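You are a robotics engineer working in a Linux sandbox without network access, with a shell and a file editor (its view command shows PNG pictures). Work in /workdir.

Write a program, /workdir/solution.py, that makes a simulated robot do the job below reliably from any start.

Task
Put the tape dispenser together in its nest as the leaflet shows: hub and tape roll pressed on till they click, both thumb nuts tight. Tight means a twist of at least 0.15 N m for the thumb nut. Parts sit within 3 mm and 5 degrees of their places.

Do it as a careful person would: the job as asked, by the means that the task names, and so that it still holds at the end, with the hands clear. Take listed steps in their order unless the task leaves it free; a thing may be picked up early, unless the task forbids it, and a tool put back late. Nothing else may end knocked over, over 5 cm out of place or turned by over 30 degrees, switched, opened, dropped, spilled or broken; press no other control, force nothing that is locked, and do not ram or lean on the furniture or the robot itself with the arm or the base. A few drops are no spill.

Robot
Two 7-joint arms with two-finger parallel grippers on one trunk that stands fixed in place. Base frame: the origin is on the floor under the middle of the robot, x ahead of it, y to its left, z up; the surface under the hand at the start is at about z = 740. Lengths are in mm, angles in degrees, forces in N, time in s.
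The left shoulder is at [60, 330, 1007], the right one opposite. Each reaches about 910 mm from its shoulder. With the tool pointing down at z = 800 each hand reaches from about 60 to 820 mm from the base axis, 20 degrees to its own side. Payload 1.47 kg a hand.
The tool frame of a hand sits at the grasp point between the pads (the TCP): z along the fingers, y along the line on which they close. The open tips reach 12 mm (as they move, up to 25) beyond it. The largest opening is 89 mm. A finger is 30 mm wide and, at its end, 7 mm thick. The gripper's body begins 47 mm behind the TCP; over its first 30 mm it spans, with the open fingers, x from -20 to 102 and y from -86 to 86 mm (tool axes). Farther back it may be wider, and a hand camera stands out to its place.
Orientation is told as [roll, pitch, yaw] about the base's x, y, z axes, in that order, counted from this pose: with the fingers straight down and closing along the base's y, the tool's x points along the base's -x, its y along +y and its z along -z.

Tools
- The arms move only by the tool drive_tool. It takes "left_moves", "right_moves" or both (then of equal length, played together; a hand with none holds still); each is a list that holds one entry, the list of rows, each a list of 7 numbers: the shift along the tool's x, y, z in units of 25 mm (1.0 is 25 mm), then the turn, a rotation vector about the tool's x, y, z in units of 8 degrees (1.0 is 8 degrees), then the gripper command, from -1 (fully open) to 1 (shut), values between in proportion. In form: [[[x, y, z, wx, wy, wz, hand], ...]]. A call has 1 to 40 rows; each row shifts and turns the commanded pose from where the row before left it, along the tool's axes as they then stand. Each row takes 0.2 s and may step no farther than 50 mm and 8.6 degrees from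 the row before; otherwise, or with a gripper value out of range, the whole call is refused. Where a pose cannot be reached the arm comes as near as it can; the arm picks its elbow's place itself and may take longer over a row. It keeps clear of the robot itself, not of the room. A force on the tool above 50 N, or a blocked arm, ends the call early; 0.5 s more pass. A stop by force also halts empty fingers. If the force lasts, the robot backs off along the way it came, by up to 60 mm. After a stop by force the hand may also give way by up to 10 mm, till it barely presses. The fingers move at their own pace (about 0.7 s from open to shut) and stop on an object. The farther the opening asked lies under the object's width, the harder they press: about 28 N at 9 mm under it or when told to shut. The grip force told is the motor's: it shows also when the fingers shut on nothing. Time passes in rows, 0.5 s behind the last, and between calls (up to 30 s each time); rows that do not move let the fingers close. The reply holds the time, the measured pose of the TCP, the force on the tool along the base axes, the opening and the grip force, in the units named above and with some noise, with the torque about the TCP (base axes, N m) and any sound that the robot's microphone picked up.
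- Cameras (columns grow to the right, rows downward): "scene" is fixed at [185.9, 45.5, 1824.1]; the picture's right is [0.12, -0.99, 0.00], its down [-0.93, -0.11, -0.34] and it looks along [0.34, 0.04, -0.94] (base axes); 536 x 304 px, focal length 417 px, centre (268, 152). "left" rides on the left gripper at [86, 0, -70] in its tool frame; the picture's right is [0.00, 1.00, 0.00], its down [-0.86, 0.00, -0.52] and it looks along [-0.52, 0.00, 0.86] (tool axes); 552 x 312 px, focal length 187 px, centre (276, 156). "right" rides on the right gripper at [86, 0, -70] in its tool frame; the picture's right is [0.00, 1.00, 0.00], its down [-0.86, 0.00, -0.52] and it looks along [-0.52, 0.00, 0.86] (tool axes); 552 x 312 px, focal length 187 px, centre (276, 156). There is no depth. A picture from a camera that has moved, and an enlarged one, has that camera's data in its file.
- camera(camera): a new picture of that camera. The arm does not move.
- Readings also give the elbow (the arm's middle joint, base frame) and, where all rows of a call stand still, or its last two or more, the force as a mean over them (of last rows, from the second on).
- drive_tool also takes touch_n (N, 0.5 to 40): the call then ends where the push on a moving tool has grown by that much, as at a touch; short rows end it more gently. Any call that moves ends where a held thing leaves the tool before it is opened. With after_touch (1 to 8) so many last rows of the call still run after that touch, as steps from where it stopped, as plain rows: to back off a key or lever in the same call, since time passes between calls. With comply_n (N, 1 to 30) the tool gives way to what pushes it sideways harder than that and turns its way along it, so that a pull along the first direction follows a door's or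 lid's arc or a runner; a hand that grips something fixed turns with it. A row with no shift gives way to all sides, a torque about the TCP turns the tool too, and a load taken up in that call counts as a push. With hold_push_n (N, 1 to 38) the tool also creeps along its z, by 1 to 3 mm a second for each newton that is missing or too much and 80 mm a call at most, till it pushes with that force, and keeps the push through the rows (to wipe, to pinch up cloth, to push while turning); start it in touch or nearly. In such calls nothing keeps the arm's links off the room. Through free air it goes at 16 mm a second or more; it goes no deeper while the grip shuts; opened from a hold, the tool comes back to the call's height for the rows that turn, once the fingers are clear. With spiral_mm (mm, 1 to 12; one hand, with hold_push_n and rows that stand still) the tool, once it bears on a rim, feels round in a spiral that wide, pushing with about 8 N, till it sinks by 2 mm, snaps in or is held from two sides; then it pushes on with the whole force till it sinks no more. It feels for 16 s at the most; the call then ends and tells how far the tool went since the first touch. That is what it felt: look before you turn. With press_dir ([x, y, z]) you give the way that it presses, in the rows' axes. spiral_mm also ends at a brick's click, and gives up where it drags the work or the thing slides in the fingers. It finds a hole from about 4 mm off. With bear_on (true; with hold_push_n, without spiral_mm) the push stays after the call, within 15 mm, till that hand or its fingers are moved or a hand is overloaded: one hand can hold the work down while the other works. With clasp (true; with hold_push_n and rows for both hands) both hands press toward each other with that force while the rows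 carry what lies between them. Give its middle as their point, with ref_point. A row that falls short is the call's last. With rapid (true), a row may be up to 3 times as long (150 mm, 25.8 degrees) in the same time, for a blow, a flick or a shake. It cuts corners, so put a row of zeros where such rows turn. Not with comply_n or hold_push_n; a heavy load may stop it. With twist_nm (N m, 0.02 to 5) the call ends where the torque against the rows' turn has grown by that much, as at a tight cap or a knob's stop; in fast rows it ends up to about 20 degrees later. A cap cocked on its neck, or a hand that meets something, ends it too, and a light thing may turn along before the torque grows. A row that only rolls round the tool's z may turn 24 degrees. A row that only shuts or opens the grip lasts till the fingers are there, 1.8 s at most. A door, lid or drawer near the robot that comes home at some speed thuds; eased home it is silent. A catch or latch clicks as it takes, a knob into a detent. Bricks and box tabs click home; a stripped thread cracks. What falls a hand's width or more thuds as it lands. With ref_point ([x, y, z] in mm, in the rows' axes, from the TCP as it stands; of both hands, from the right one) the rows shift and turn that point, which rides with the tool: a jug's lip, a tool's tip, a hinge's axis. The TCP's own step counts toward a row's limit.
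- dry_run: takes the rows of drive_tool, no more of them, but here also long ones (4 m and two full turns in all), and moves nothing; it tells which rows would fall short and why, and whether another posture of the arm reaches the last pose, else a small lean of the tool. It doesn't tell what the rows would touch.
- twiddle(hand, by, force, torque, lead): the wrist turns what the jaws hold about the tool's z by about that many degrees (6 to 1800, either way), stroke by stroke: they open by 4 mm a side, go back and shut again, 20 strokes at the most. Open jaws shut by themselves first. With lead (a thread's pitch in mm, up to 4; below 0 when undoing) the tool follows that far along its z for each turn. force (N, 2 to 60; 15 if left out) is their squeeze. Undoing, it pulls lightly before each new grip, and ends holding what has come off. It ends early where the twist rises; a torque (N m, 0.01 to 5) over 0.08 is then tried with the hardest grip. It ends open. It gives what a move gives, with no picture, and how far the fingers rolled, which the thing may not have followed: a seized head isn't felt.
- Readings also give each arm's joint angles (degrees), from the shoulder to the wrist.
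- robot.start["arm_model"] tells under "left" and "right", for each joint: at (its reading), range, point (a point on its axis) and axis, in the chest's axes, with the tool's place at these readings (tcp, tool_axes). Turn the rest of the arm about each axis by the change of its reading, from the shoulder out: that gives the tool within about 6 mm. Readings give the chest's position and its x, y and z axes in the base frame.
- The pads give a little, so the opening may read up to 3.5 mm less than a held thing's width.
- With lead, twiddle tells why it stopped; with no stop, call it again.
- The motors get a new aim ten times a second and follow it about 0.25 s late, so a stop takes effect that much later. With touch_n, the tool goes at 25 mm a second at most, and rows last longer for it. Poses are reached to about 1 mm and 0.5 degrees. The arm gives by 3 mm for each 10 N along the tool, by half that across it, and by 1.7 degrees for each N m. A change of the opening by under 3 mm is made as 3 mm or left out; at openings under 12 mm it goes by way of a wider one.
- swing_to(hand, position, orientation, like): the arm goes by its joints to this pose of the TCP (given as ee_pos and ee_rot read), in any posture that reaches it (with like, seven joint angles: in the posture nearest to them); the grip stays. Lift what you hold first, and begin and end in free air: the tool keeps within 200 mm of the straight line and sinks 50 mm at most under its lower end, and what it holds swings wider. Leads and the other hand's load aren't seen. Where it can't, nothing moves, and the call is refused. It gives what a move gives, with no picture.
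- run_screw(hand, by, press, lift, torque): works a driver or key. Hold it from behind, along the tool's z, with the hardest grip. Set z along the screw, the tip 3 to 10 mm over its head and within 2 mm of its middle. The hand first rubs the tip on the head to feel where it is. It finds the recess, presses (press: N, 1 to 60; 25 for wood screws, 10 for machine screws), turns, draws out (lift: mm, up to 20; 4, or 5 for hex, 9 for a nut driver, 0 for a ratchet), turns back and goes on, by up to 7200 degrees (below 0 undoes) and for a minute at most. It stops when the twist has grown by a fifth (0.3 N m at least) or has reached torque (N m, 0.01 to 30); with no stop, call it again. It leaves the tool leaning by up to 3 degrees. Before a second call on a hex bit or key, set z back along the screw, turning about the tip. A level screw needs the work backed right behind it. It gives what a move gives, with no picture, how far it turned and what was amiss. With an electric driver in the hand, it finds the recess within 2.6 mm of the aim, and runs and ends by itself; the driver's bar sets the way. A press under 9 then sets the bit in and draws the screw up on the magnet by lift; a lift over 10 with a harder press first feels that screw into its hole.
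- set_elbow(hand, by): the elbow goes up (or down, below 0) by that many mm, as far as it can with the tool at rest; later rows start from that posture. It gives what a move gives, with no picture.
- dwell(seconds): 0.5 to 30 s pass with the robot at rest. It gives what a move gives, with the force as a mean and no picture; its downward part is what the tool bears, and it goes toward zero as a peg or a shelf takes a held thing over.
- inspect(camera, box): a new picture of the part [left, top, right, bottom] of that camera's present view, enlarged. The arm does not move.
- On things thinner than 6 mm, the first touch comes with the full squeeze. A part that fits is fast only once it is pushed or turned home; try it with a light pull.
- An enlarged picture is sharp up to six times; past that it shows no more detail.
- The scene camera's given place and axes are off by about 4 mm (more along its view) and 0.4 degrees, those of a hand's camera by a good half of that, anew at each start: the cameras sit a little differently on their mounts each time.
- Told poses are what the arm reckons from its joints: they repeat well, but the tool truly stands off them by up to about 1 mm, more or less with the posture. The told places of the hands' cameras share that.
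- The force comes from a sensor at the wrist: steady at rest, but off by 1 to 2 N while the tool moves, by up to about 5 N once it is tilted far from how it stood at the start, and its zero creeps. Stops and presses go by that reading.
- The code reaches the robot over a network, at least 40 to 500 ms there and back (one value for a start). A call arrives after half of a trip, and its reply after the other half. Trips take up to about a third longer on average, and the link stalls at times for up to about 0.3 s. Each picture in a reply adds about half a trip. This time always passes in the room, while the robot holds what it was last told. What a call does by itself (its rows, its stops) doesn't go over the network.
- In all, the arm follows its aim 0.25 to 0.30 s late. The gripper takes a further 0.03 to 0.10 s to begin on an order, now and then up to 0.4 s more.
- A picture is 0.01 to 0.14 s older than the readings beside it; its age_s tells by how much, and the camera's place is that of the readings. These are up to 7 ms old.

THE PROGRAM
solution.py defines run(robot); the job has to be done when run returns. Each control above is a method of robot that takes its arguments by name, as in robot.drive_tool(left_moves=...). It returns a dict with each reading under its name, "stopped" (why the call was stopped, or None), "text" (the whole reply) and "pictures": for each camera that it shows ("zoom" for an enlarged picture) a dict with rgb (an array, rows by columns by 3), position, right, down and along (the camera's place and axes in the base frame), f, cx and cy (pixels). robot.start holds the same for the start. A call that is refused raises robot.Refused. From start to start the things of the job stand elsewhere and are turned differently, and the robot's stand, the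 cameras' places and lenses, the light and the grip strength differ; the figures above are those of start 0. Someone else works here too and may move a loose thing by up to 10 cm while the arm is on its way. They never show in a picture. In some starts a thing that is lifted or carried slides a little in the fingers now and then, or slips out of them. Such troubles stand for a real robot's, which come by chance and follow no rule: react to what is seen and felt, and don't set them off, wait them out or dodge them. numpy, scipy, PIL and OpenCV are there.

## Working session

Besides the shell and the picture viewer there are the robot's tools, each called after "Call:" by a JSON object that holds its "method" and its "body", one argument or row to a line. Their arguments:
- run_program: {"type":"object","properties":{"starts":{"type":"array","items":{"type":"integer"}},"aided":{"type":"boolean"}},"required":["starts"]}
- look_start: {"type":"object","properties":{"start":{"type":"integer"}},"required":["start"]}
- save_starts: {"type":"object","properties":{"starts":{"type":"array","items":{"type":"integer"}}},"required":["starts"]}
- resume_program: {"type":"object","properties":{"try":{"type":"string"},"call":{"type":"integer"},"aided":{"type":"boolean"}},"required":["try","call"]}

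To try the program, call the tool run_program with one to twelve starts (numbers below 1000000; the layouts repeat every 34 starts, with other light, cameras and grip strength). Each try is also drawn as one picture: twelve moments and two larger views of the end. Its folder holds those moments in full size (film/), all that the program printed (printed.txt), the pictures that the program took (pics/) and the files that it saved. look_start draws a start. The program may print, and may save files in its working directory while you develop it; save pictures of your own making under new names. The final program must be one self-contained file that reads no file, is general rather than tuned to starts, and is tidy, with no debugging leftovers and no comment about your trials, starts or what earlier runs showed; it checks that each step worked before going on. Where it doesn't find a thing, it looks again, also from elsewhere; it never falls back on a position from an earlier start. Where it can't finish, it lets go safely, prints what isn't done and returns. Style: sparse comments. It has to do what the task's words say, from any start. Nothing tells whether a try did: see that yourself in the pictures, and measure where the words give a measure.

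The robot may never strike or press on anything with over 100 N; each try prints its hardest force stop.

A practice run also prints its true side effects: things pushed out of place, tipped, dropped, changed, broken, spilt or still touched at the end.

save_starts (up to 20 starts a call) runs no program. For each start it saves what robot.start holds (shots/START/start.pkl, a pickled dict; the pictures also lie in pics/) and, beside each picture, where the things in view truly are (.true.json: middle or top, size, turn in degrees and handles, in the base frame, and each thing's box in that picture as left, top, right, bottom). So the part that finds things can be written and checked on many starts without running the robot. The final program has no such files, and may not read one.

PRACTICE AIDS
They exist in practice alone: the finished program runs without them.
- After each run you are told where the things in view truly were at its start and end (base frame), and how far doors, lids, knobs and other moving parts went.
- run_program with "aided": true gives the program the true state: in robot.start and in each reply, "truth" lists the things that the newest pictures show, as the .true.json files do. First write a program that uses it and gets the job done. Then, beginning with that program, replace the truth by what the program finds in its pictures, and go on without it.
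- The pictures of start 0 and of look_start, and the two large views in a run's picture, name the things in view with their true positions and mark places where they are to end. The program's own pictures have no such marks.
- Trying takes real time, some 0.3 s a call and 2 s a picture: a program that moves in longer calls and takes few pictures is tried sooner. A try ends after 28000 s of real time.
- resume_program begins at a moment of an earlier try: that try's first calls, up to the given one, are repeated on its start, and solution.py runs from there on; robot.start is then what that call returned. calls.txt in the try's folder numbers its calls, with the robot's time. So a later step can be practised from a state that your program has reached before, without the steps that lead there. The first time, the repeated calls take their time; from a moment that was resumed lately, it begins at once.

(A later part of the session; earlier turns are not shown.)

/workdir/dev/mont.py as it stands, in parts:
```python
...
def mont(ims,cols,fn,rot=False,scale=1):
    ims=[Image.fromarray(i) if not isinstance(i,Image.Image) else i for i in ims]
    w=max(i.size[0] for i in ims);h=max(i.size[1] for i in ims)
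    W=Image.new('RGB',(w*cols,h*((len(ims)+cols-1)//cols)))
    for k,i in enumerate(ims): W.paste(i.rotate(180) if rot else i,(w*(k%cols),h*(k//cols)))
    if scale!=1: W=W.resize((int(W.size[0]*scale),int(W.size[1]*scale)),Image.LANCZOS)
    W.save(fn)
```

```bash
cd /workdir && ls . src dev runs && cat src/a_geo.py && cat dev/base.py
```

```text
.:
dev
pics
runs
shots
solution.py
src
start0

dev:
a.png
b.png
ba.py
base.py
c.png
cal4.pkl
d.png
m0.png
m1.png
m2.png
mont.py
ortho.py
t1.py
t2.py
t3.py
t4.py
t5.py
t6.py
tab.py

runs:
002_start1
004_start4
005_start4
006_start4
007_start4
008_start34
008_start35
008_start36
008_start37
008_start38
008_start39
008_start40
008_start41
008_start42
008_start43
008_start44
008_start45

src:
a_geo.py
import cv2
import numpy as np
from scipy.optimize import least_squares
from scipy.spatial.transform import Rotation

UP = np.array([0.0, 0.0, 1.0])


# ---------------------------------------------------------------- geometry

def turn(vector):
    """Rotation matrix of a rotation vector in degrees."""
    return cv2.Rodrigues(np.radians(np.asarray(vector, float)))[0]


def turn_vector(R):
    return np.degrees(Rotation.from_matrix(R).as_rotvec())


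def pose(p=(0, 0, 0), R=None):
    T = np.eye(4)
    T[:3, 3] = p
    if R is not None:
        T[:3, :3] = R
    return T


def flat_pose(x, y, z, yaw=0.0):
    return pose((x, y, z), turn((0, 0, yaw)))


def inv(T):
    return pose(-T[:3, :3].T @ T[:3, 3], T[:3, :3].T)


def apply(T, P):
    return np.asarray(P, float) @ T[:3, :3].T + T[:3, 3]


def small_move(x):
    return pose(x[:3], turn(x[3:6]))


def raised(T, dz):
    return pose((0, 0, dz)) @ T


def unit(v):
    return v / np.maximum(np.linalg.norm(v, axis=-1, keepdims=True), 1e-9)


def wrap(angle):
    return (angle + 180) % 360 - 180


def heading(v):
    return np.degrees(np.arctan2(v[1], v[0]))


def lean(T):
    return np.degrees(np.arccos(np.clip(T[2, 2], -1, 1)))


def arc(r, a0, a1, n, at=(0, 0)):
    a = np.radians(np.linspace(a0, a1, n))
    return np.c_[at[0] + r * np.cos(a), at[1] + r * np.sin(a)]


def circle(r, at=(0, 0), n=32):
    return arc(r * (1 + 3.3 / n ** 2), 0, 360, n + 1, at)[:-1]


def box(x0, x1, y0, y1):
    return np.array([[x0, y0], [x1, y0], [x1, y1], [x0, y1]], float)


def grown(loop, by):
    d = unit(np.roll(loop, -1, 0) - loop)
    n = np.c_[d[:, 1], -d[:, 0]]
    m = np.roll(n, 1, 0)
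    return loop + by * (n + m) / (1 + (n * m).sum(1))[:, None]


class Shape:
    """A union of upright prisms, each (bottom, top, outline, *holes), all loops counter-clockwise."""

    def __init__(self, *prisms):
        self.source = prisms
        self.prisms = []
        for z0, z1, outline, *holes in prisms:
            loops = [np.asarray(outline, float)] + [np.asarray(h, float)[::-1] for h in holes]
            a, b, before = (np.vstack([np.roll(loop, k, 0) for loop in loops]) for k in (0, -1, 1))
            self.prisms.append((z0, z1, a, b, before))
        self.corners = np.vstack([np.c_[p, np.full(len(p), z)] for z0, z1, a, b, _ in self.prisms
                                  for p, z in ((a, z0), (b, z0), (a, z1), (b, z1))])

    def __add__(self, other):
        return Shape(*self.source, *other.source)

    def hit(self, eye, P, reach):
        """Whether the rays from eye to P, followed to `reach` times their length, meet the shape."""
        D = P - eye
        dz = np.where(np.abs(D[:, 2]) < 1e-9, 1e-9, D[:, 2])
        out = np.zeros(len(P), bool)
        for z0, z1, a, b, _ in self.prisms:
            ta, tb = (z0 - eye[2]) / dz, (z1 - eye[2]) / dz
            t0, t1 = np.maximum(np.minimum(ta, tb), 0), np.minimum(np.maximum(ta, tb), reach)
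            k = np.flatnonzero((t1 > t0) & ~out)
            d = D[k, :2]
            across = np.c_[-d[:, 1], d[:, 0]]
            A, B = a - eye[:2], b - eye[:2]
            sa, sb = across @ A.T, across @ B.T
            i, j = np.nonzero((sa > 0) != (sb > 0))
            w = (sa[i, j] / (sa[i, j] - sb[i, j]))[:, None]
            t = ((A[j] * (1 - w) + B[j] * w) * d[i]).sum(1) / (d[i] ** 2).sum(1)
            early = np.bincount(i, t <= t0[k][i], len(k))
            within = np.bincount(i, (t > t0[k][i]) & (t < t1[k][i]), len(k))
            out[k] = (early % 2 == 1) | (within > 0)
        return out

    def outline(self, eye, step, with_index=False):
        """Points of the outline as seen from eye, and the outward direction at each."""
        first, second, base = [], [], 0
        for z0, z1, a, b, before in self.prisms:
            n = len(a)
            to_eye = eye[:2] - a
            front, front_before = (to_eye[:, 0] * d[:, 1] > to_eye[:, 1] * d[:, 0] for d in (b - a, a - before))
            for keep, i, j in ((front != (eye[2] < z0), 0, 1), (front != (eye[2] > z1), 2, 3),
                               (front != front_before, 0, 2)):
                k = base + np.flatnonzero(keep)
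                first.append(k + i * n)
                second.append(k + j * n)
            base += 4 * n
        i, j = np.concatenate(first), np.concatenate(second)
        length = np.linalg.norm(self.corners[j] - self.corners[i], axis=1)
        ends = np.cumsum(length)
        s = np.arange(step / 2, ends[-1], step)
        k = np.searchsorted(ends, s)
        i, j, t = i[k], j[k], (1 - (ends[k] - s) / length[k])[:, None]
        along = self.corners[j] - self.corners[i]
        P = self.corners[i] + t * along
        N = unit(np.cross(along, P - eye))
        N[self.hit(eye, P + 0.05 * N, 9)] *= -1
        keep = ~(self.hit(eye, P + 0.05 * N, 9) | self.hit(eye, P + 0.8 * N, 9))
        if with_index:
            return P[keep], N[keep], (i[keep], j[keep], t[keep])
        return P[keep], N[keep]
import numpy as np, pickle
from scipy.spatial.transform import Rotation as Rot
R0=np.diag([-1.,1.,-1.])
def rot(rpy): return Rot.from_euler('xyz',rpy,degrees=True).as_matrix()@R0
class Bot:
    def __init__(s,robot):
        s.r=robot; s.start0=robot.start; s.last=robot.start; s.grip={'left':-1,'right':-1}
    def pose(s,h): return np.array(s.last[h+'_ee_pos'],float),rot(s.last[h+'_ee_rot'])
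    def rows(s,h,p,R,step=45,astep=8,g=None):
        p0,Ra=s.pose(h); p=np.array(p,float)
        w=Rot.from_matrix(Ra.T@R).as_rotvec()
        n=max(1,int(np.ceil(np.linalg.norm(p-p0)/step)),int(np.ceil(np.degrees(np.linalg.norm(w))/astep)))
        out=[]
        for i in range(n):
            Ri=Ra@Rot.from_rotvec(w*i/n).as_matrix()
            out.append([*(Ri.T@(p-p0)/n/25),*(np.degrees(w)/n/8),s.grip[h]])
        return [[float(x) for x in r] for r in out]
    def move(s,h,p,R=None,step=45,astep=8,**k):
        if R is None: R=s.pose(h)[1]
        rows=s.rows(h,p,R,step,astep)
        for i in range(0,len(rows),40):
            s.last=s.r.drive_tool(**{h+'_moves':[rows[i:i+40]]},**k)
            if s.last['stopped']: print('stopped',s.last['stopped']); break
        return s.last
    def jaw(s,h,w):
        s.grip[h]=float(np.clip(1-2*w/89,-1,1))
        s.last=s.r.drive_tool(**{h+'_moves':[[[0,0,0,0,0,0,s.grip[h]]]]})
        return s.last
def proj(c,P):
    d=np.array(P,float)-c['position']; z=d@c['along']
    return np.stack([c['cx']+c['f']*(d@c['right'])/z,c['cy']+c['f']*(d@c['down'])/z],-1)
CAM=np.array([86,0,-70.]); AL=np.array([-0.516,0,0.8566])
def aim(b,h,P,dist,pitch,yaw):
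    R=rot([0,pitch,yaw]); c=np.array(P,float)-R@AL*dist
    return b.move(h,c-R@CAM,R)
SH=[]
def zoom(b,h,P,z,name=''):
    p,R=b.pose(h)
    c=dict(position=p+R@CAM,along=R@AL,right=R[:,1],down=R@np.array([-0.8566,0,-0.516]),f=187.4,cx=276,cy=156)
    u,v=proj(c,P); w,hh=552/z/2,312/z/2
    u=np.clip(u,w,552-w); v=np.clip(v,hh,312-hh)
    r=b.r.inspect(camera=h,box=[int(round(u-w)),int(round(v-hh)),int(round(u-w))+int(2*w),int(round(v-hh))+int(2*hh)])
    q=r['pictures']['zoom']; q['name']=name; q['pose']=(p,R); SH.append(q); return q
def save(): pickle.dump(SH,open('shots.pkl','wb'))
from scipy.optimize import least_squares
class Kin:
    def __init__(s,start,h):
        m=start['arm_model'][h]; s.at=np.array(m['at']); s.pt=np.array(m['point']); s.ax=np.array(m['axis']); s.rng=np.array(m['range'])
        s.tcp=np.array(m['tcp']); s.R=np.array(m['tool_axes']).T; s.ch=np.array(start['chest position'])
        s.sh=s.pt[0]+s.ch; s.sg=s.ax[0][2]
    def fk(s,q):
        p,R=s.tcp,s.R
        for j in range(6,-1,-1):
            Q=Rot.from_rotvec(s.ax[j]*np.radians(q[j]-s.at[j])).as_matrix()
            p=s.pt[j]+Q@(p-s.pt[j]); R=Q@R
        return p+s.ch,R
    def ik(s,p,R):
        az=np.degrees(np.arctan2(p[1]-s.sh[1],p[0]-s.sh[0])); cam=np.degrees(np.arctan2(R[1,0],R[0,0]))
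        j7=(cam-az+180)%360-180
        f=lambda x:np.r_[x[:2],0,x[2:]]
        def e(x):
            a,B=s.fk(f(x)); return np.r_[a-p,300*Rot.from_matrix(B.T@R).as_rotvec()]
        r=least_squares(e,[az*s.sg,20,100,0,60,-j7*s.sg]); return f(r.x),np.linalg.norm(r.fun)
def rpy(R): return [float(x) for x in Rot.from_matrix(R@R0).as_euler('xyz',degrees=True)]
def swing(b,h,p,R):
    q,e=Kin(b.start0,h).ik(np.array(p,float),R)
    b.last=b.r.swing_to(hand=h,position=[float(x) for x in p],orientation=rpy(R),like=[float(x) for x in q])
    return q
def st(b,h,tag=''):
    l=b.last; print(tag,'t',l['t'],l[h+'_ee_pos'],l[h+'_ee_rot'],'q',l[h+'_joint angles'],'F',l[h+'_contact_force'],'gap',l[h+'_finger_gap'],l['stopped'])
```

```bash
cd /workdir && cat dev/ba.py && cat dev/mont.py dev/ortho.py dev/tab.py && tail -60 solution.py
```

```text
import sys; sys.path.insert(0,'../src')
from a_geo import *
import pickle
from mont import mont
np.set_printoptions(precision=2,suppress=True,linewidth=160)
def camT(c): 
    R=np.array([c['right'],c['down'],c['along']]).T; u,_,v=np.linalg.svd(R)
    return pose(c['position'],u@v)
def pr(c,C,P):
    Q=apply(inv(C),P); return Q[...,:2]/Q[...,2:]*c['f']+[c['cx']-.5,c['cy']-.5]
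def fingers(gap=89):
    return Shape(*[(-60,14,box(-17,17,*sorted((s*(gap/2-2),s*(gap/2+16))))) for s in (1,-1)],*[(-80,-15,box(-20,20,*sorted((s*(gap/2+2),s*90)))) for s in (1,-1)])
def measure(c,C,T,sh,win,step=2.0,mode='norm'):
    P,N,idx=sh.outline(apply(inv(T),C[:3,3]),step,True)
    W=apply(T,P); uv=pr(c,C,W); n=unit(pr(c,C,apply(T,P+0.1*N))-uv)
    tg=unit(pr(c,C,apply(T,P+0.1*unit(sh.corners[idx[1]]-sh.corners[idx[0]])))-uv); n=unit(n-tg*(n*tg).sum(1)[:,None])
    H=inv(pose(*c['pose'])); ok=~fingers().hit(apply(H,C[:3,3]),apply(H,W),1)
    h,w=c['rgb'].shape[:2]; ok&=(uv>win+2).all(1)&(uv<[w-win-3,h-win-3]).all(1)
    s=np.arange(-win-1,win+1.01,0.5); X=(uv[:,None]+s[None,:,None]*n[:,None]).astype(np.float32)
    im=cv2.GaussianBlur(c['rgb'].astype(np.float32),(0,0),0.6)
    v=cv2.remap(im,X[...,0],X[...,1],cv2.INTER_CUBIC)
    g=np.linalg.norm(v[:,2:]-v[:,:-2],axis=2)
    k=np.argmax(g[:,1:-1],1)+1; r=np.arange(len(k)); a,b,cc=g[r,k-1],g[r,k],g[r,k+1]
    ok&=(b>=a)&(b>=cc)&(b>5)
    off=s[k+1]+0.25*(a-cc)/np.minimum(a-2*b+cc,-1e-6)
    return tuple(x[ok] for x in idx),(uv+off[:,None]*n)[ok],n[ok]
def ba(build,x0,views,wins,prior,step=2.0,scale=0.4):
    x=np.array(x0,float); x0=x.copy()
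    for win in wins:
        shapes,cams=build(x)
        M=[[measure(c,C,T,sh,win,step) for T,sh in shapes] for c,C in zip(views,cams)]
        def res(x,split=False):
            shapes,cams=build(x); out=[]
            for c,C,m in zip(views,cams,M):
                o=[]
                for (T,sh),((i,j,t),uv,n) in zip(shapes,m):
                    o.append(((pr(c,C,apply(T,sh.corners[i]*(1-t)+sh.corners[j]*t))-uv)*n).sum(1))
                out.append(np.concatenate(o))
            if split: return out
            r=np.concatenate(out); sc=max(scale,win/5)
            return np.r_[np.sign(r)*np.sqrt(np.log1p((r/sc)**2))*sc,(x-x0)/prior]
        x=x+least_squares(lambda d:res(x+d),x*0,max_nfev=15).x
    print('med',np.array([np.median(np.abs(r)) for r in res(x,True)]))
    return x
def draw(c,C,shapes,k=2,step=1.5):
    im=cv2.resize(c['rgb'],None,fx=k,fy=k,interpolation=cv2.INTER_CUBIC)
    for T,sh in shapes:
        P,N=sh.outline(apply(inv(T),C[:3,3]),step)
        for u,v in (pr(c,C,apply(T,P))+.5)*k:
            if 0<=u<im.shape[1] and 0<=v<im.shape[0]: im[int(v),int(u)]=(255,255,255)
    return im
def fixed(c,d):
    C=camT(c)@small_move(d); return dict(c,position=C[:3,3],right=C[:3,0],down=C[:3,1],along=C[:3,2])
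import pickle,sys
from PIL import Image
def mont(ims,cols,fn,rot=False,scale=1):
    ims=[Image.fromarray(i) if not isinstance(i,Image.Image) else i for i in ims]
    w=max(i.size[0] for i in ims);h=max(i.size[1] for i in ims)
    W=Image.new('RGB',(w*cols,h*((len(ims)+cols-1)//cols)))
    for k,i in enumerate(ims): W.paste(i.rotate(180) if rot else i,(w*(k%cols),h*(k//cols)))
    if scale!=1: W=W.resize((int(W.size[0]*scale),int(W.size[1]*scale)),Image.LANCZOS)
    W.save(fn)
import numpy as np, cv2, pickle
from base import proj
from mont import mont
def ortho(c,ctr,z,half,res,yaw=0,grid=10):
    hx,hy=(half,half) if np.isscalar(half) else half
    xs=np.arange(-hx,hx,res); ys=np.arange(hy,-hy,-res)
    X,Y=np.meshgrid(xs,ys); a=np.radians(yaw)
    P=np.stack([ctr[0]+X*np.cos(a)-Y*np.sin(a),ctr[1]+X*np.sin(a)+Y*np.cos(a),X*0+z],-1)
    uv=proj(c,P).astype(np.float32)-0.5
    im=cv2.remap(c['rgb'],uv[...,0],uv[...,1],cv2.INTER_CUBIC)
    if grid:
        ov=im.copy()
        for g in range(-200,201,grid):
            i=int(round((g+hx)/res)); j=int(round((hy-g)/res))
            cv2.line(ov,(i,0),(i,9999),(255,255,255),1); cv2.line(ov,(0,j),(9999,j),(255,255,255),1)
        im=cv2.addWeighted(im,0.8,ov,0.2,0)
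        for g in range(-200,201,grid):
            i=int(round((g+hx)/res)); j=int(round((hy-g)/res))
            cv2.putText(im,str(g),(i+1,10),0,0.35,(255,255,0)); cv2.putText(im,str(g),(0,j-1),0,0.35,(255,255,0))
    return im
import json,pickle,numpy as np
from PIL import Image
for s in range(34):
    T={}
    for c in ['scene','left','right']:
        for t in json.load(open(f'shots/{s}/pics/000_{c}.true.json'))['things']:
            T[(t['name'],tuple(t['centre']))]=t
    print(s)
    for k in sorted(T):
        t=T[k]; print('   ',t['name'],t['centre'],t['size'],t['yaw'],t['tilt'],{a:b for a,b in t.items() if a not in('name','centre','size','yaw','tilt','box','foot_top_z')})
ims=[pickle.load(open(f'shots/{s}/start.pkl','rb'))['pictures']['scene']['rgb'] for s in range(34)]
print(set(i.shape for i in ims))
for k in range(3):
    W=Image.new('RGB',(536*3,304*4))
    for i,im in enumerate(ims[k*12:k*12+12]): W.paste(Image.fromarray(im),(536*(i%3),304*(i//3)))
    W.save(f'dev/m{k}.png')
        return s.last
    def jaw(s,h,w):
        s.grip[h]=float(np.clip(1-2*w/89,-1,1))
        s.last=s.r.drive_tool(**{h+'_moves':[[[0,0,0,0,0,0,s.grip[h]]]]})
        return s.last
def proj(c,P):
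    d=np.array(P,float)-c['position']; z=d@c['along']
    return np.stack([c['cx']+c['f']*(d@c['right'])/z,c['cy']+c['f']*(d@c['down'])/z],-1)
CAM=np.array([86,0,-70.]); AL=np.array([-0.516,0,0.8566])
def aim(b,h,P,dist,pitch,yaw):
    R=rot([0,pitch,yaw]); c=np.array(P,float)-R@AL*dist
    return b.move(h,c-R@CAM,R)
SH=[]
def zoom(b,h,P,z,name=''):
    p,R=b.pose(h)
    c=dict(position=p+R@CAM,along=R@AL,right=R[:,1],down=R@np.array([-0.8566,0,-0.516]),f=187.4,cx=276,cy=156)
    u,v=proj(c,P); w,hh=552/z/2,312/z/2
    u=np.clip(u,w,552-w); v=np.clip(v,hh,312-hh)
    r=b.r.inspect(camera=h,box=[int(round(u-w)),int(round(v-hh)),int(round(u-w))+int(2*w),int(round(v-hh))+int(2*hh)])
    q=r['pictures']['zoom']; q['name']=name; q['pose']=(p,R); SH.append(q); return q
def save(): pickle.dump(SH,open('shots.pkl','wb'))
from scipy.optimize import least_squares
class Kin:
    def __init__(s,start,h):
        m=start['arm_model'][h]; s.at=np.array(m['at']); s.pt=np.array(m['point']); s.ax=np.array(m['axis']); s.rng=np.array(m['range'])
        s.tcp=np.array(m['tcp']); s.R=np.array(m['tool_axes']).T; s.ch=np.array(start['chest position'])
        s.sh=s.pt[0]+s.ch; s.sg=s.ax[0][2]
    def fk(s,q):
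        p,R=s.tcp,s.R
        for j in range(6,-1,-1):
            Q=Rot.from_rotvec(s.ax[j]*np.radians(q[j]-s.at[j])).as_matrix()
            p=s.pt[j]+Q@(p-s.pt[j]); R=Q@R
        return p+s.ch,R
    def ik(s,p,R):
        az=np.degrees(np.arctan2(p[1]-s.sh[1],p[0]-s.sh[0])); cam=np.degrees(np.arctan2(R[1,0],R[0,0]))
        j7=(cam-az+180)%360-180
        f=lambda x:np.r_[x[:2],0,x[2:]]
        def e(x):
            a,B=s.fk(f(x)); return np.r_[a-p,300*Rot.from_matrix(B.T@R).as_rotvec()]
        r=least_squares(e,[az*s.sg,20,100,0,60,-j7*s.sg]); return f(r.x),np.linalg.norm(r.fun)
def rpy(R): return [float(x) for x in Rot.from_matrix(R@R0).as_euler('xyz',degrees=True)]
def swing(b,h,p,R):
    q,e=Kin(b.start0,h).ik(np.array(p,float),R)
    b.last=b.r.swing_to(hand=h,position=[float(x) for x in p],orientation=rpy(R),like=[float(x) for x in q])
    return q
def st(b,h,tag=''):
    l=b.last; print(tag,'t',l['t'],l[h+'_ee_pos'],l[h+'_ee_rot'],'q',l[h+'_joint angles'],'F',l[h+'_contact_force'],'gap',l[h+'_finger_gap'],l['stopped'])
def run(robot):
    b=Bot(robot); truth={}
    for h,sg in (('left',1),('right',-1)):
        p,R=b.pose(h); b.move(h,[400,sg*max(300,min(450,sg*p[1])),1060])
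    for h,sg in (('left',1),('right',-1)):
        swing(b,h,[380,420*sg,1040],rot([0,0,180])); st(b,h,'park')
    for h,sg in (('left',1),('right',-1)):
        for x,y in ((410,300),(590,300),(760,300),(700 if sg>0 else 470,0)):
            R=rot([0,15,180]); b.move(h,np.array([x,y*sg,1130])-R@CAM,R); st(b,h)
            r=robot.inspect(camera=h,box=[115,0,437,182]); q=r['pictures']['zoom']; q['pose']=b.pose(h); q['name']=h; SH.append(q)
            for t in r['truth']: truth[t['name'],tuple(t['centre'])]=t
        b.move(h,[380,420*sg,1040],rot([0,0,180]))
    SH.append(truth); save()
```

```bash
cd /workdir/dev && python -c "
import pickle
from mont import mont
S=pickle.load(open('../runs/008_start37/shots.pkl','rb'))
mont([s['rgb'] for s in S[:8]],2,'a.png',rot=True,scale=1.3)
for k in sorted(S[8]): print(k, S[8][k]['tilt'])
"; python tab.py | head -400 | awk '{printf "%s", $0; if (NR%1==0) printf "\n"}' | sed 's/ {}//' | cut -c1-80 | head -0
```

```text
('dispenser frame', (398.0, 258.0, 776.0)) 0
('dispenser leaflet', (905.0, 16.0, 873.0)) 0
('guide sleeve', (552.0, 180.0, 765.0)) 0
('palm cover', (632.0, 182.0, 765.0)) 0
('plate rest', (616.0, -230.0, 747.0)) 0
('roll hub', (513.0, -389.0, 759.0)) 0
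('rubber roller', (740.0, 52.0, 765.0)) 0
('side plate', (579.0, -212.0, 758.0)) 13
('spare tape roll', (430.0, -65.0, 764.0)) 0
('thumb nut', (411.0, -187.0, 746.0)) 0
('thumb nut', (660.0, -141.0, 746.0)) 0Traceback (most recent call last):
  File "/workdir/dev/tab.py", line 6, in <module>
    for t in json.load(open(f'shots/{s}/pics/000_{c}.true.json'))['things']:
                       ~~~~^^^^^^^^^^^^^^^^^^^^^^^^^^^^^^^^^^^^^
FileNotFoundError: [Errno 2] No such file or directory: 'shots/0/pics/000_scene.true.json'
```

View /workdir/dev/a.png

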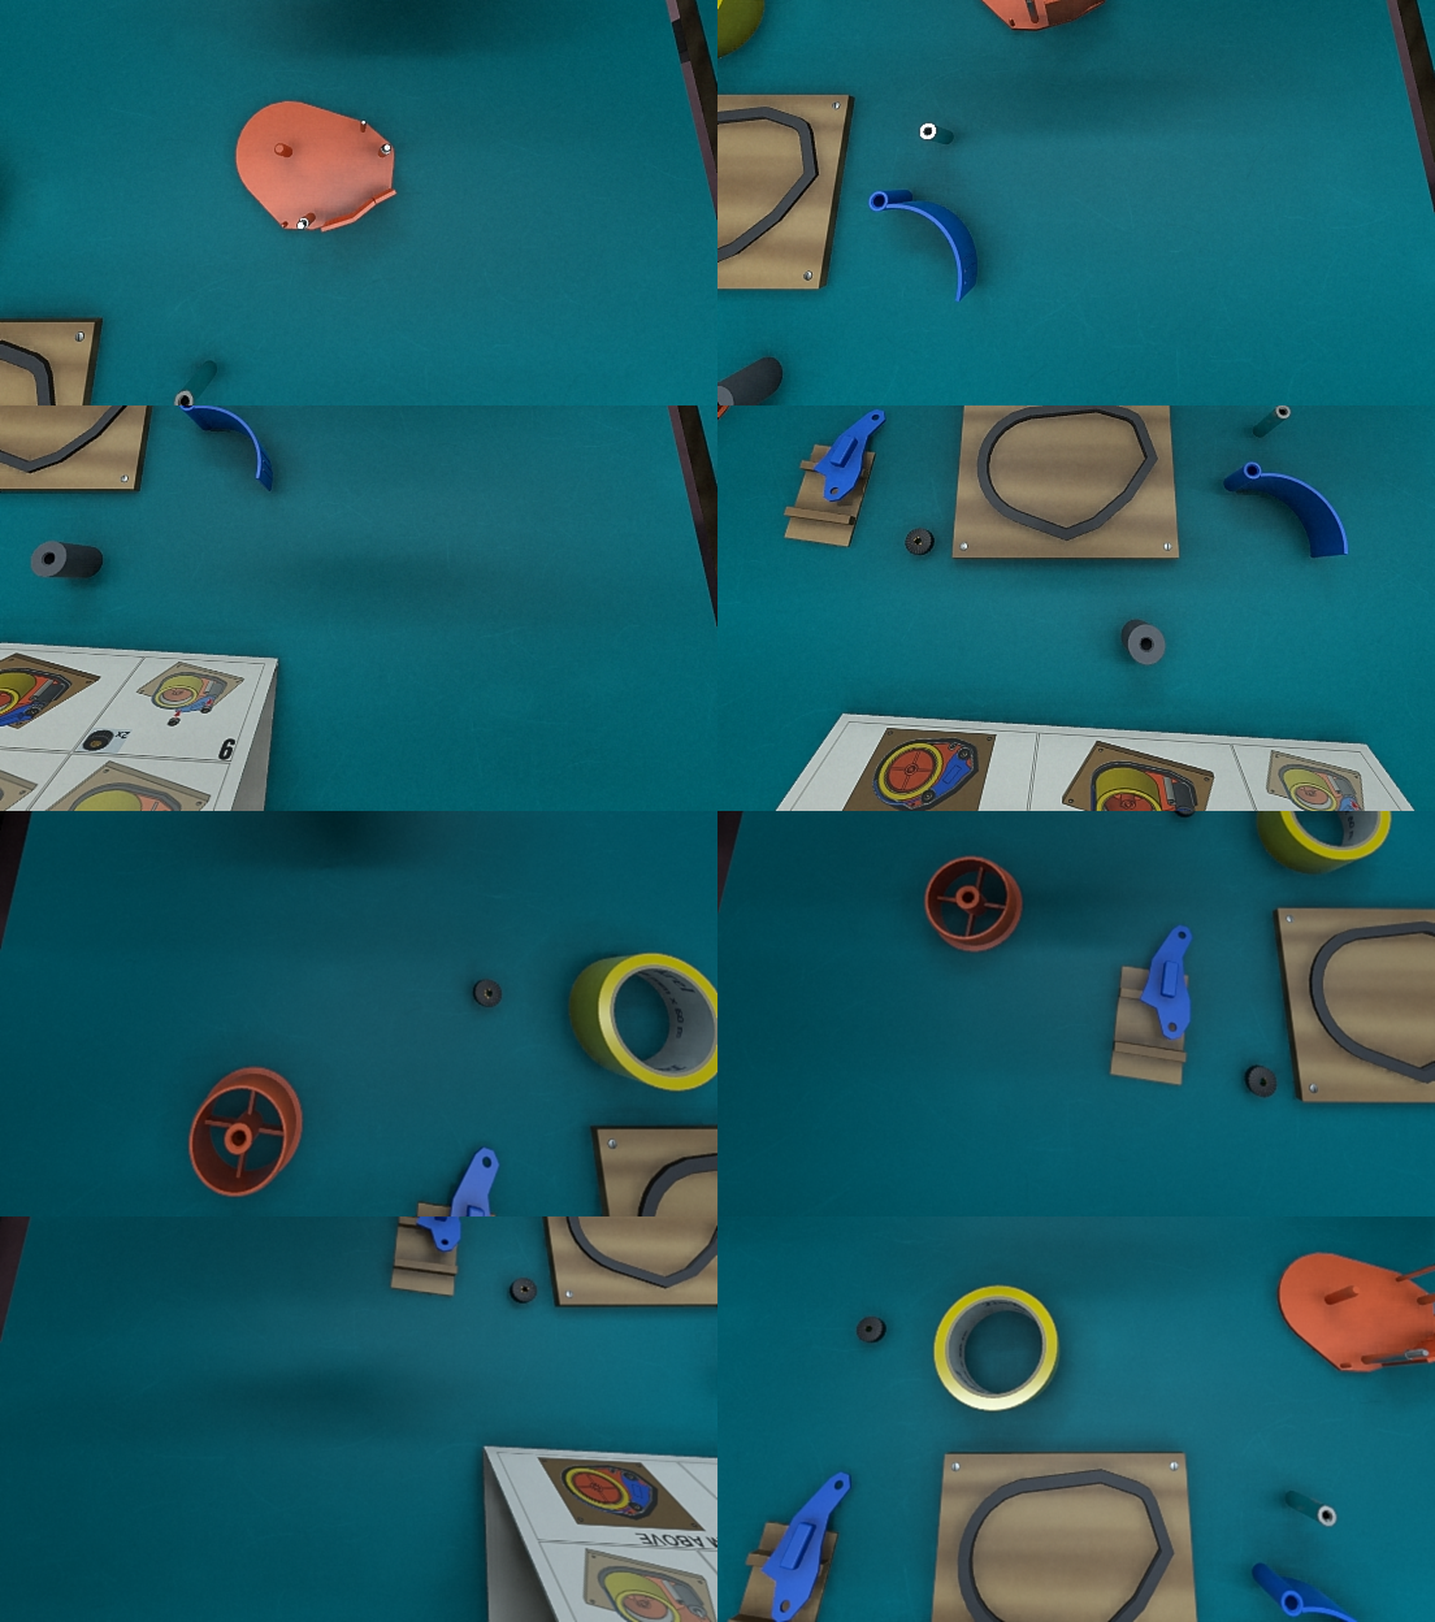

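```bash
cd /workdir && python - <<'E'
import json,pickle,numpy as np
L={}
for s in range(34):
    T={}
    for c in ['scene','left','right']:
        for t in json.load(open(f'shots/{s}/pics/000_{c}.true.json'))['things']:
            T[(t['name'],tuple(t['centre']))]=t
    L[s]=list(T.values())
pickle.dump(L,open('dev/layouts.pkl','wb'))
ab={'dispenser frame':'F','guide sleeve':'S','rubber roller':'R','palm cover':'C','side plate':'P','roll hub':'H','spare tape roll':'T','thumb nut':'N','dispenser leaflet':'L'}
for s in L:
    print(s,' '.join(f"{ab[t['name']]}{t['centre'][0]:.0f},{t['centre'][1]:.0f}"+(f"/{t['yaw']}" if ab[t['name']]=='L' else '')+(f"^{t['tilt']}" if t['tilt'] else '') for t in sorted(L[s],key=lambda t:t['name']) if t['name'] in ab))
print([t for t in L[3] if 'leaf' in t['name']], set(t['name'] for s in L for t in L[s]))
E
cd dev && python - <<'E'
import pickle,numpy as np,cv2
from mont import mont
ims=[]
for s in range(34,46):
    S=pickle.load(open(f'../runs/008_start{s}/shots.pkl','rb'))
    ims+=[S[1 if s%2 else 5]['rgb']]
mont(ims,3,'a.png',rot=True)
E
```

```text
0 F442,372 S660,329 C714,-111 H448,120 R737,173 P755,-233 T507,-72 N607,-115 N607,-63
1 F508,196 L896,38/-94.0 S731,35 C712,-44 H562,-166 R727,143 P751,-403 T425,-300 N730,-259 N571,-342
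2 F641,433 S736,227 C593,274 H499,-133 R489,271 P439,33 T746,-326 N736,-159 N633,-119
3 F398,258 S552,180 C632,182 H513,-389 R740,52 P579,-212^13 T430,-65 N411,-187 N660,-141
4 F642,376 S508,119 C587,254 H417,-13 R459,166 P681,-420 T410,-265 N616,-275 N745,-355
5 F520,271 S734,177 C709,6 H444,93 R733,302 P719,-212^13 T480,-321 N548,-203 N664,-310
6 F536,366 S740,43 C709,183 H341,-30 R450,-9 P776,-253^20 T576,-303 N342,-218 N748,-264
7 F521,251 S679,126 C779,165 H479,69 R669,219 P749,11^10 T495,-259 N564,-153 N684,-197
8 F655,170 S461,24 C496,124 H578,-251 R641,292 P497,-67^18 T453,-327 N443,-200 N815,-326
9 F384,275 S726,101 C613,504 H406,101 R703,276 P678,-185 T464,-234 N497,102 N737,43
10 F416,262 S556,239 C726,89 H495,-119 R731,214 P364,-199 T584,-340 N748,-318 N598,-257
11 F599,468 S516,264 C724,306 H760,-235 R388,252 P596,-82 T459,-177 N458,20 N731,-5
12 F494,156 S608,168 C735,59 H612,-443 R771,219 P711,-286^17 T414,-484 N469,-272 N545,-272
13 F525,398 S735,241 C717,134 H556,-167 R580,254 P443,13 T577,-294 N668,-311 N455,-368
14 F753,405 S602,371 C793,73 H637,-135 R677,250 P738,-297 T511,-271 N523,38 N476,-78
15 F639,209 S735,-36 C423,108 H575,-174 R666,396 P717,-388 T517,-378 N406,-46 N812,-263
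16 F603,302 S546,448 C796,46 H500,-35 R794,374 P623,-241 T449,-210 N617,-246 N685,-58
17 F441,331 S742,166 C652,320 H346,-35 R501,204 P714,-104 T589,-402 N618,-140 N647,-254
18 F434,308 S430,104 C727,49 H624,-348 R654,331 P513,-22^26 T557,-170 N515,-343 N431,-10
19 F405,265 S749,14 C416,-165 H564,-162 R726,87 P833,-421 T449,-310 N662,-327 N540,-258
20 F446,175 S670,123 C631,175 H427,-195 R465,-53 P627,-341 T424,-354 N577,-218 N639,-490
21 F478,211 S766,105 C658,184 H482,-227 R675,88 P710,-370 T430,-405 N474,-127 N772,-22
22 F564,392 S513,33 C774,273 H620,-98 R813,74 P709,-319 T476,-142 N825,-156 N677,-227
23 F520,312 S668,-18 C793,94 H831,-237 R648,351 P637,112 T448,-136 N619,-73 N441,-301
24 F620,277 S557,83 C768,88 H833,-240 R519,316 P626,-90 T699,-345 N517,-91 N725,-211
25 F393,242 S789,-109 C749,41 H487,-201 R718,351 P671,-116^19 T678,-249 N747,-359 N692,-368
26 F524,278 S684,124 C713,58 H423,-182 R764,238 P628,-242 T417,32 N799,-321 N702,-362
27 F500,329 S766,360 C747,268 H522,-260 R810,-13 P589,-27^10 T711,-297 N813,-188 N685,-151
28 F419,342 S760,-11 C580,113 H488,-178 R476,111 P648,-185^11 T557,-399 N427,-16 N792,-231
29 F410,295 S530,151 C462,81 H742,-1 R709,205 P586,63 T364,-308 N443,-95 N697,-425
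30 F688,294 S734,166 C789,129 H621,-63 R486,367 P726,-296 T577,-229 N692,-194 N523,-39
31 F449,333 S721,360 C689,479 H525,-121 R662,354 P729,-40^19 T486,-272 N868,-118 N660,-137
32 F415,78 S676,228 C595,215 H741,-364 R707,136 P698,-167^12 T381,-110 N373,-207 N659,-419
33 F511,402 S475,117 C724,284 H594,-117 R738,81 P363,-245 T727,-265 N498,-151 N423,-25
[] {'rubber roller', 'lamp driver', 'side plate', 'dispenser leaflet', 'guide sleeve', 'spare tape roll', 'roll hub', 'palm cover', 'dispenser frame', 'thumb nut', 'plate rest'}
```

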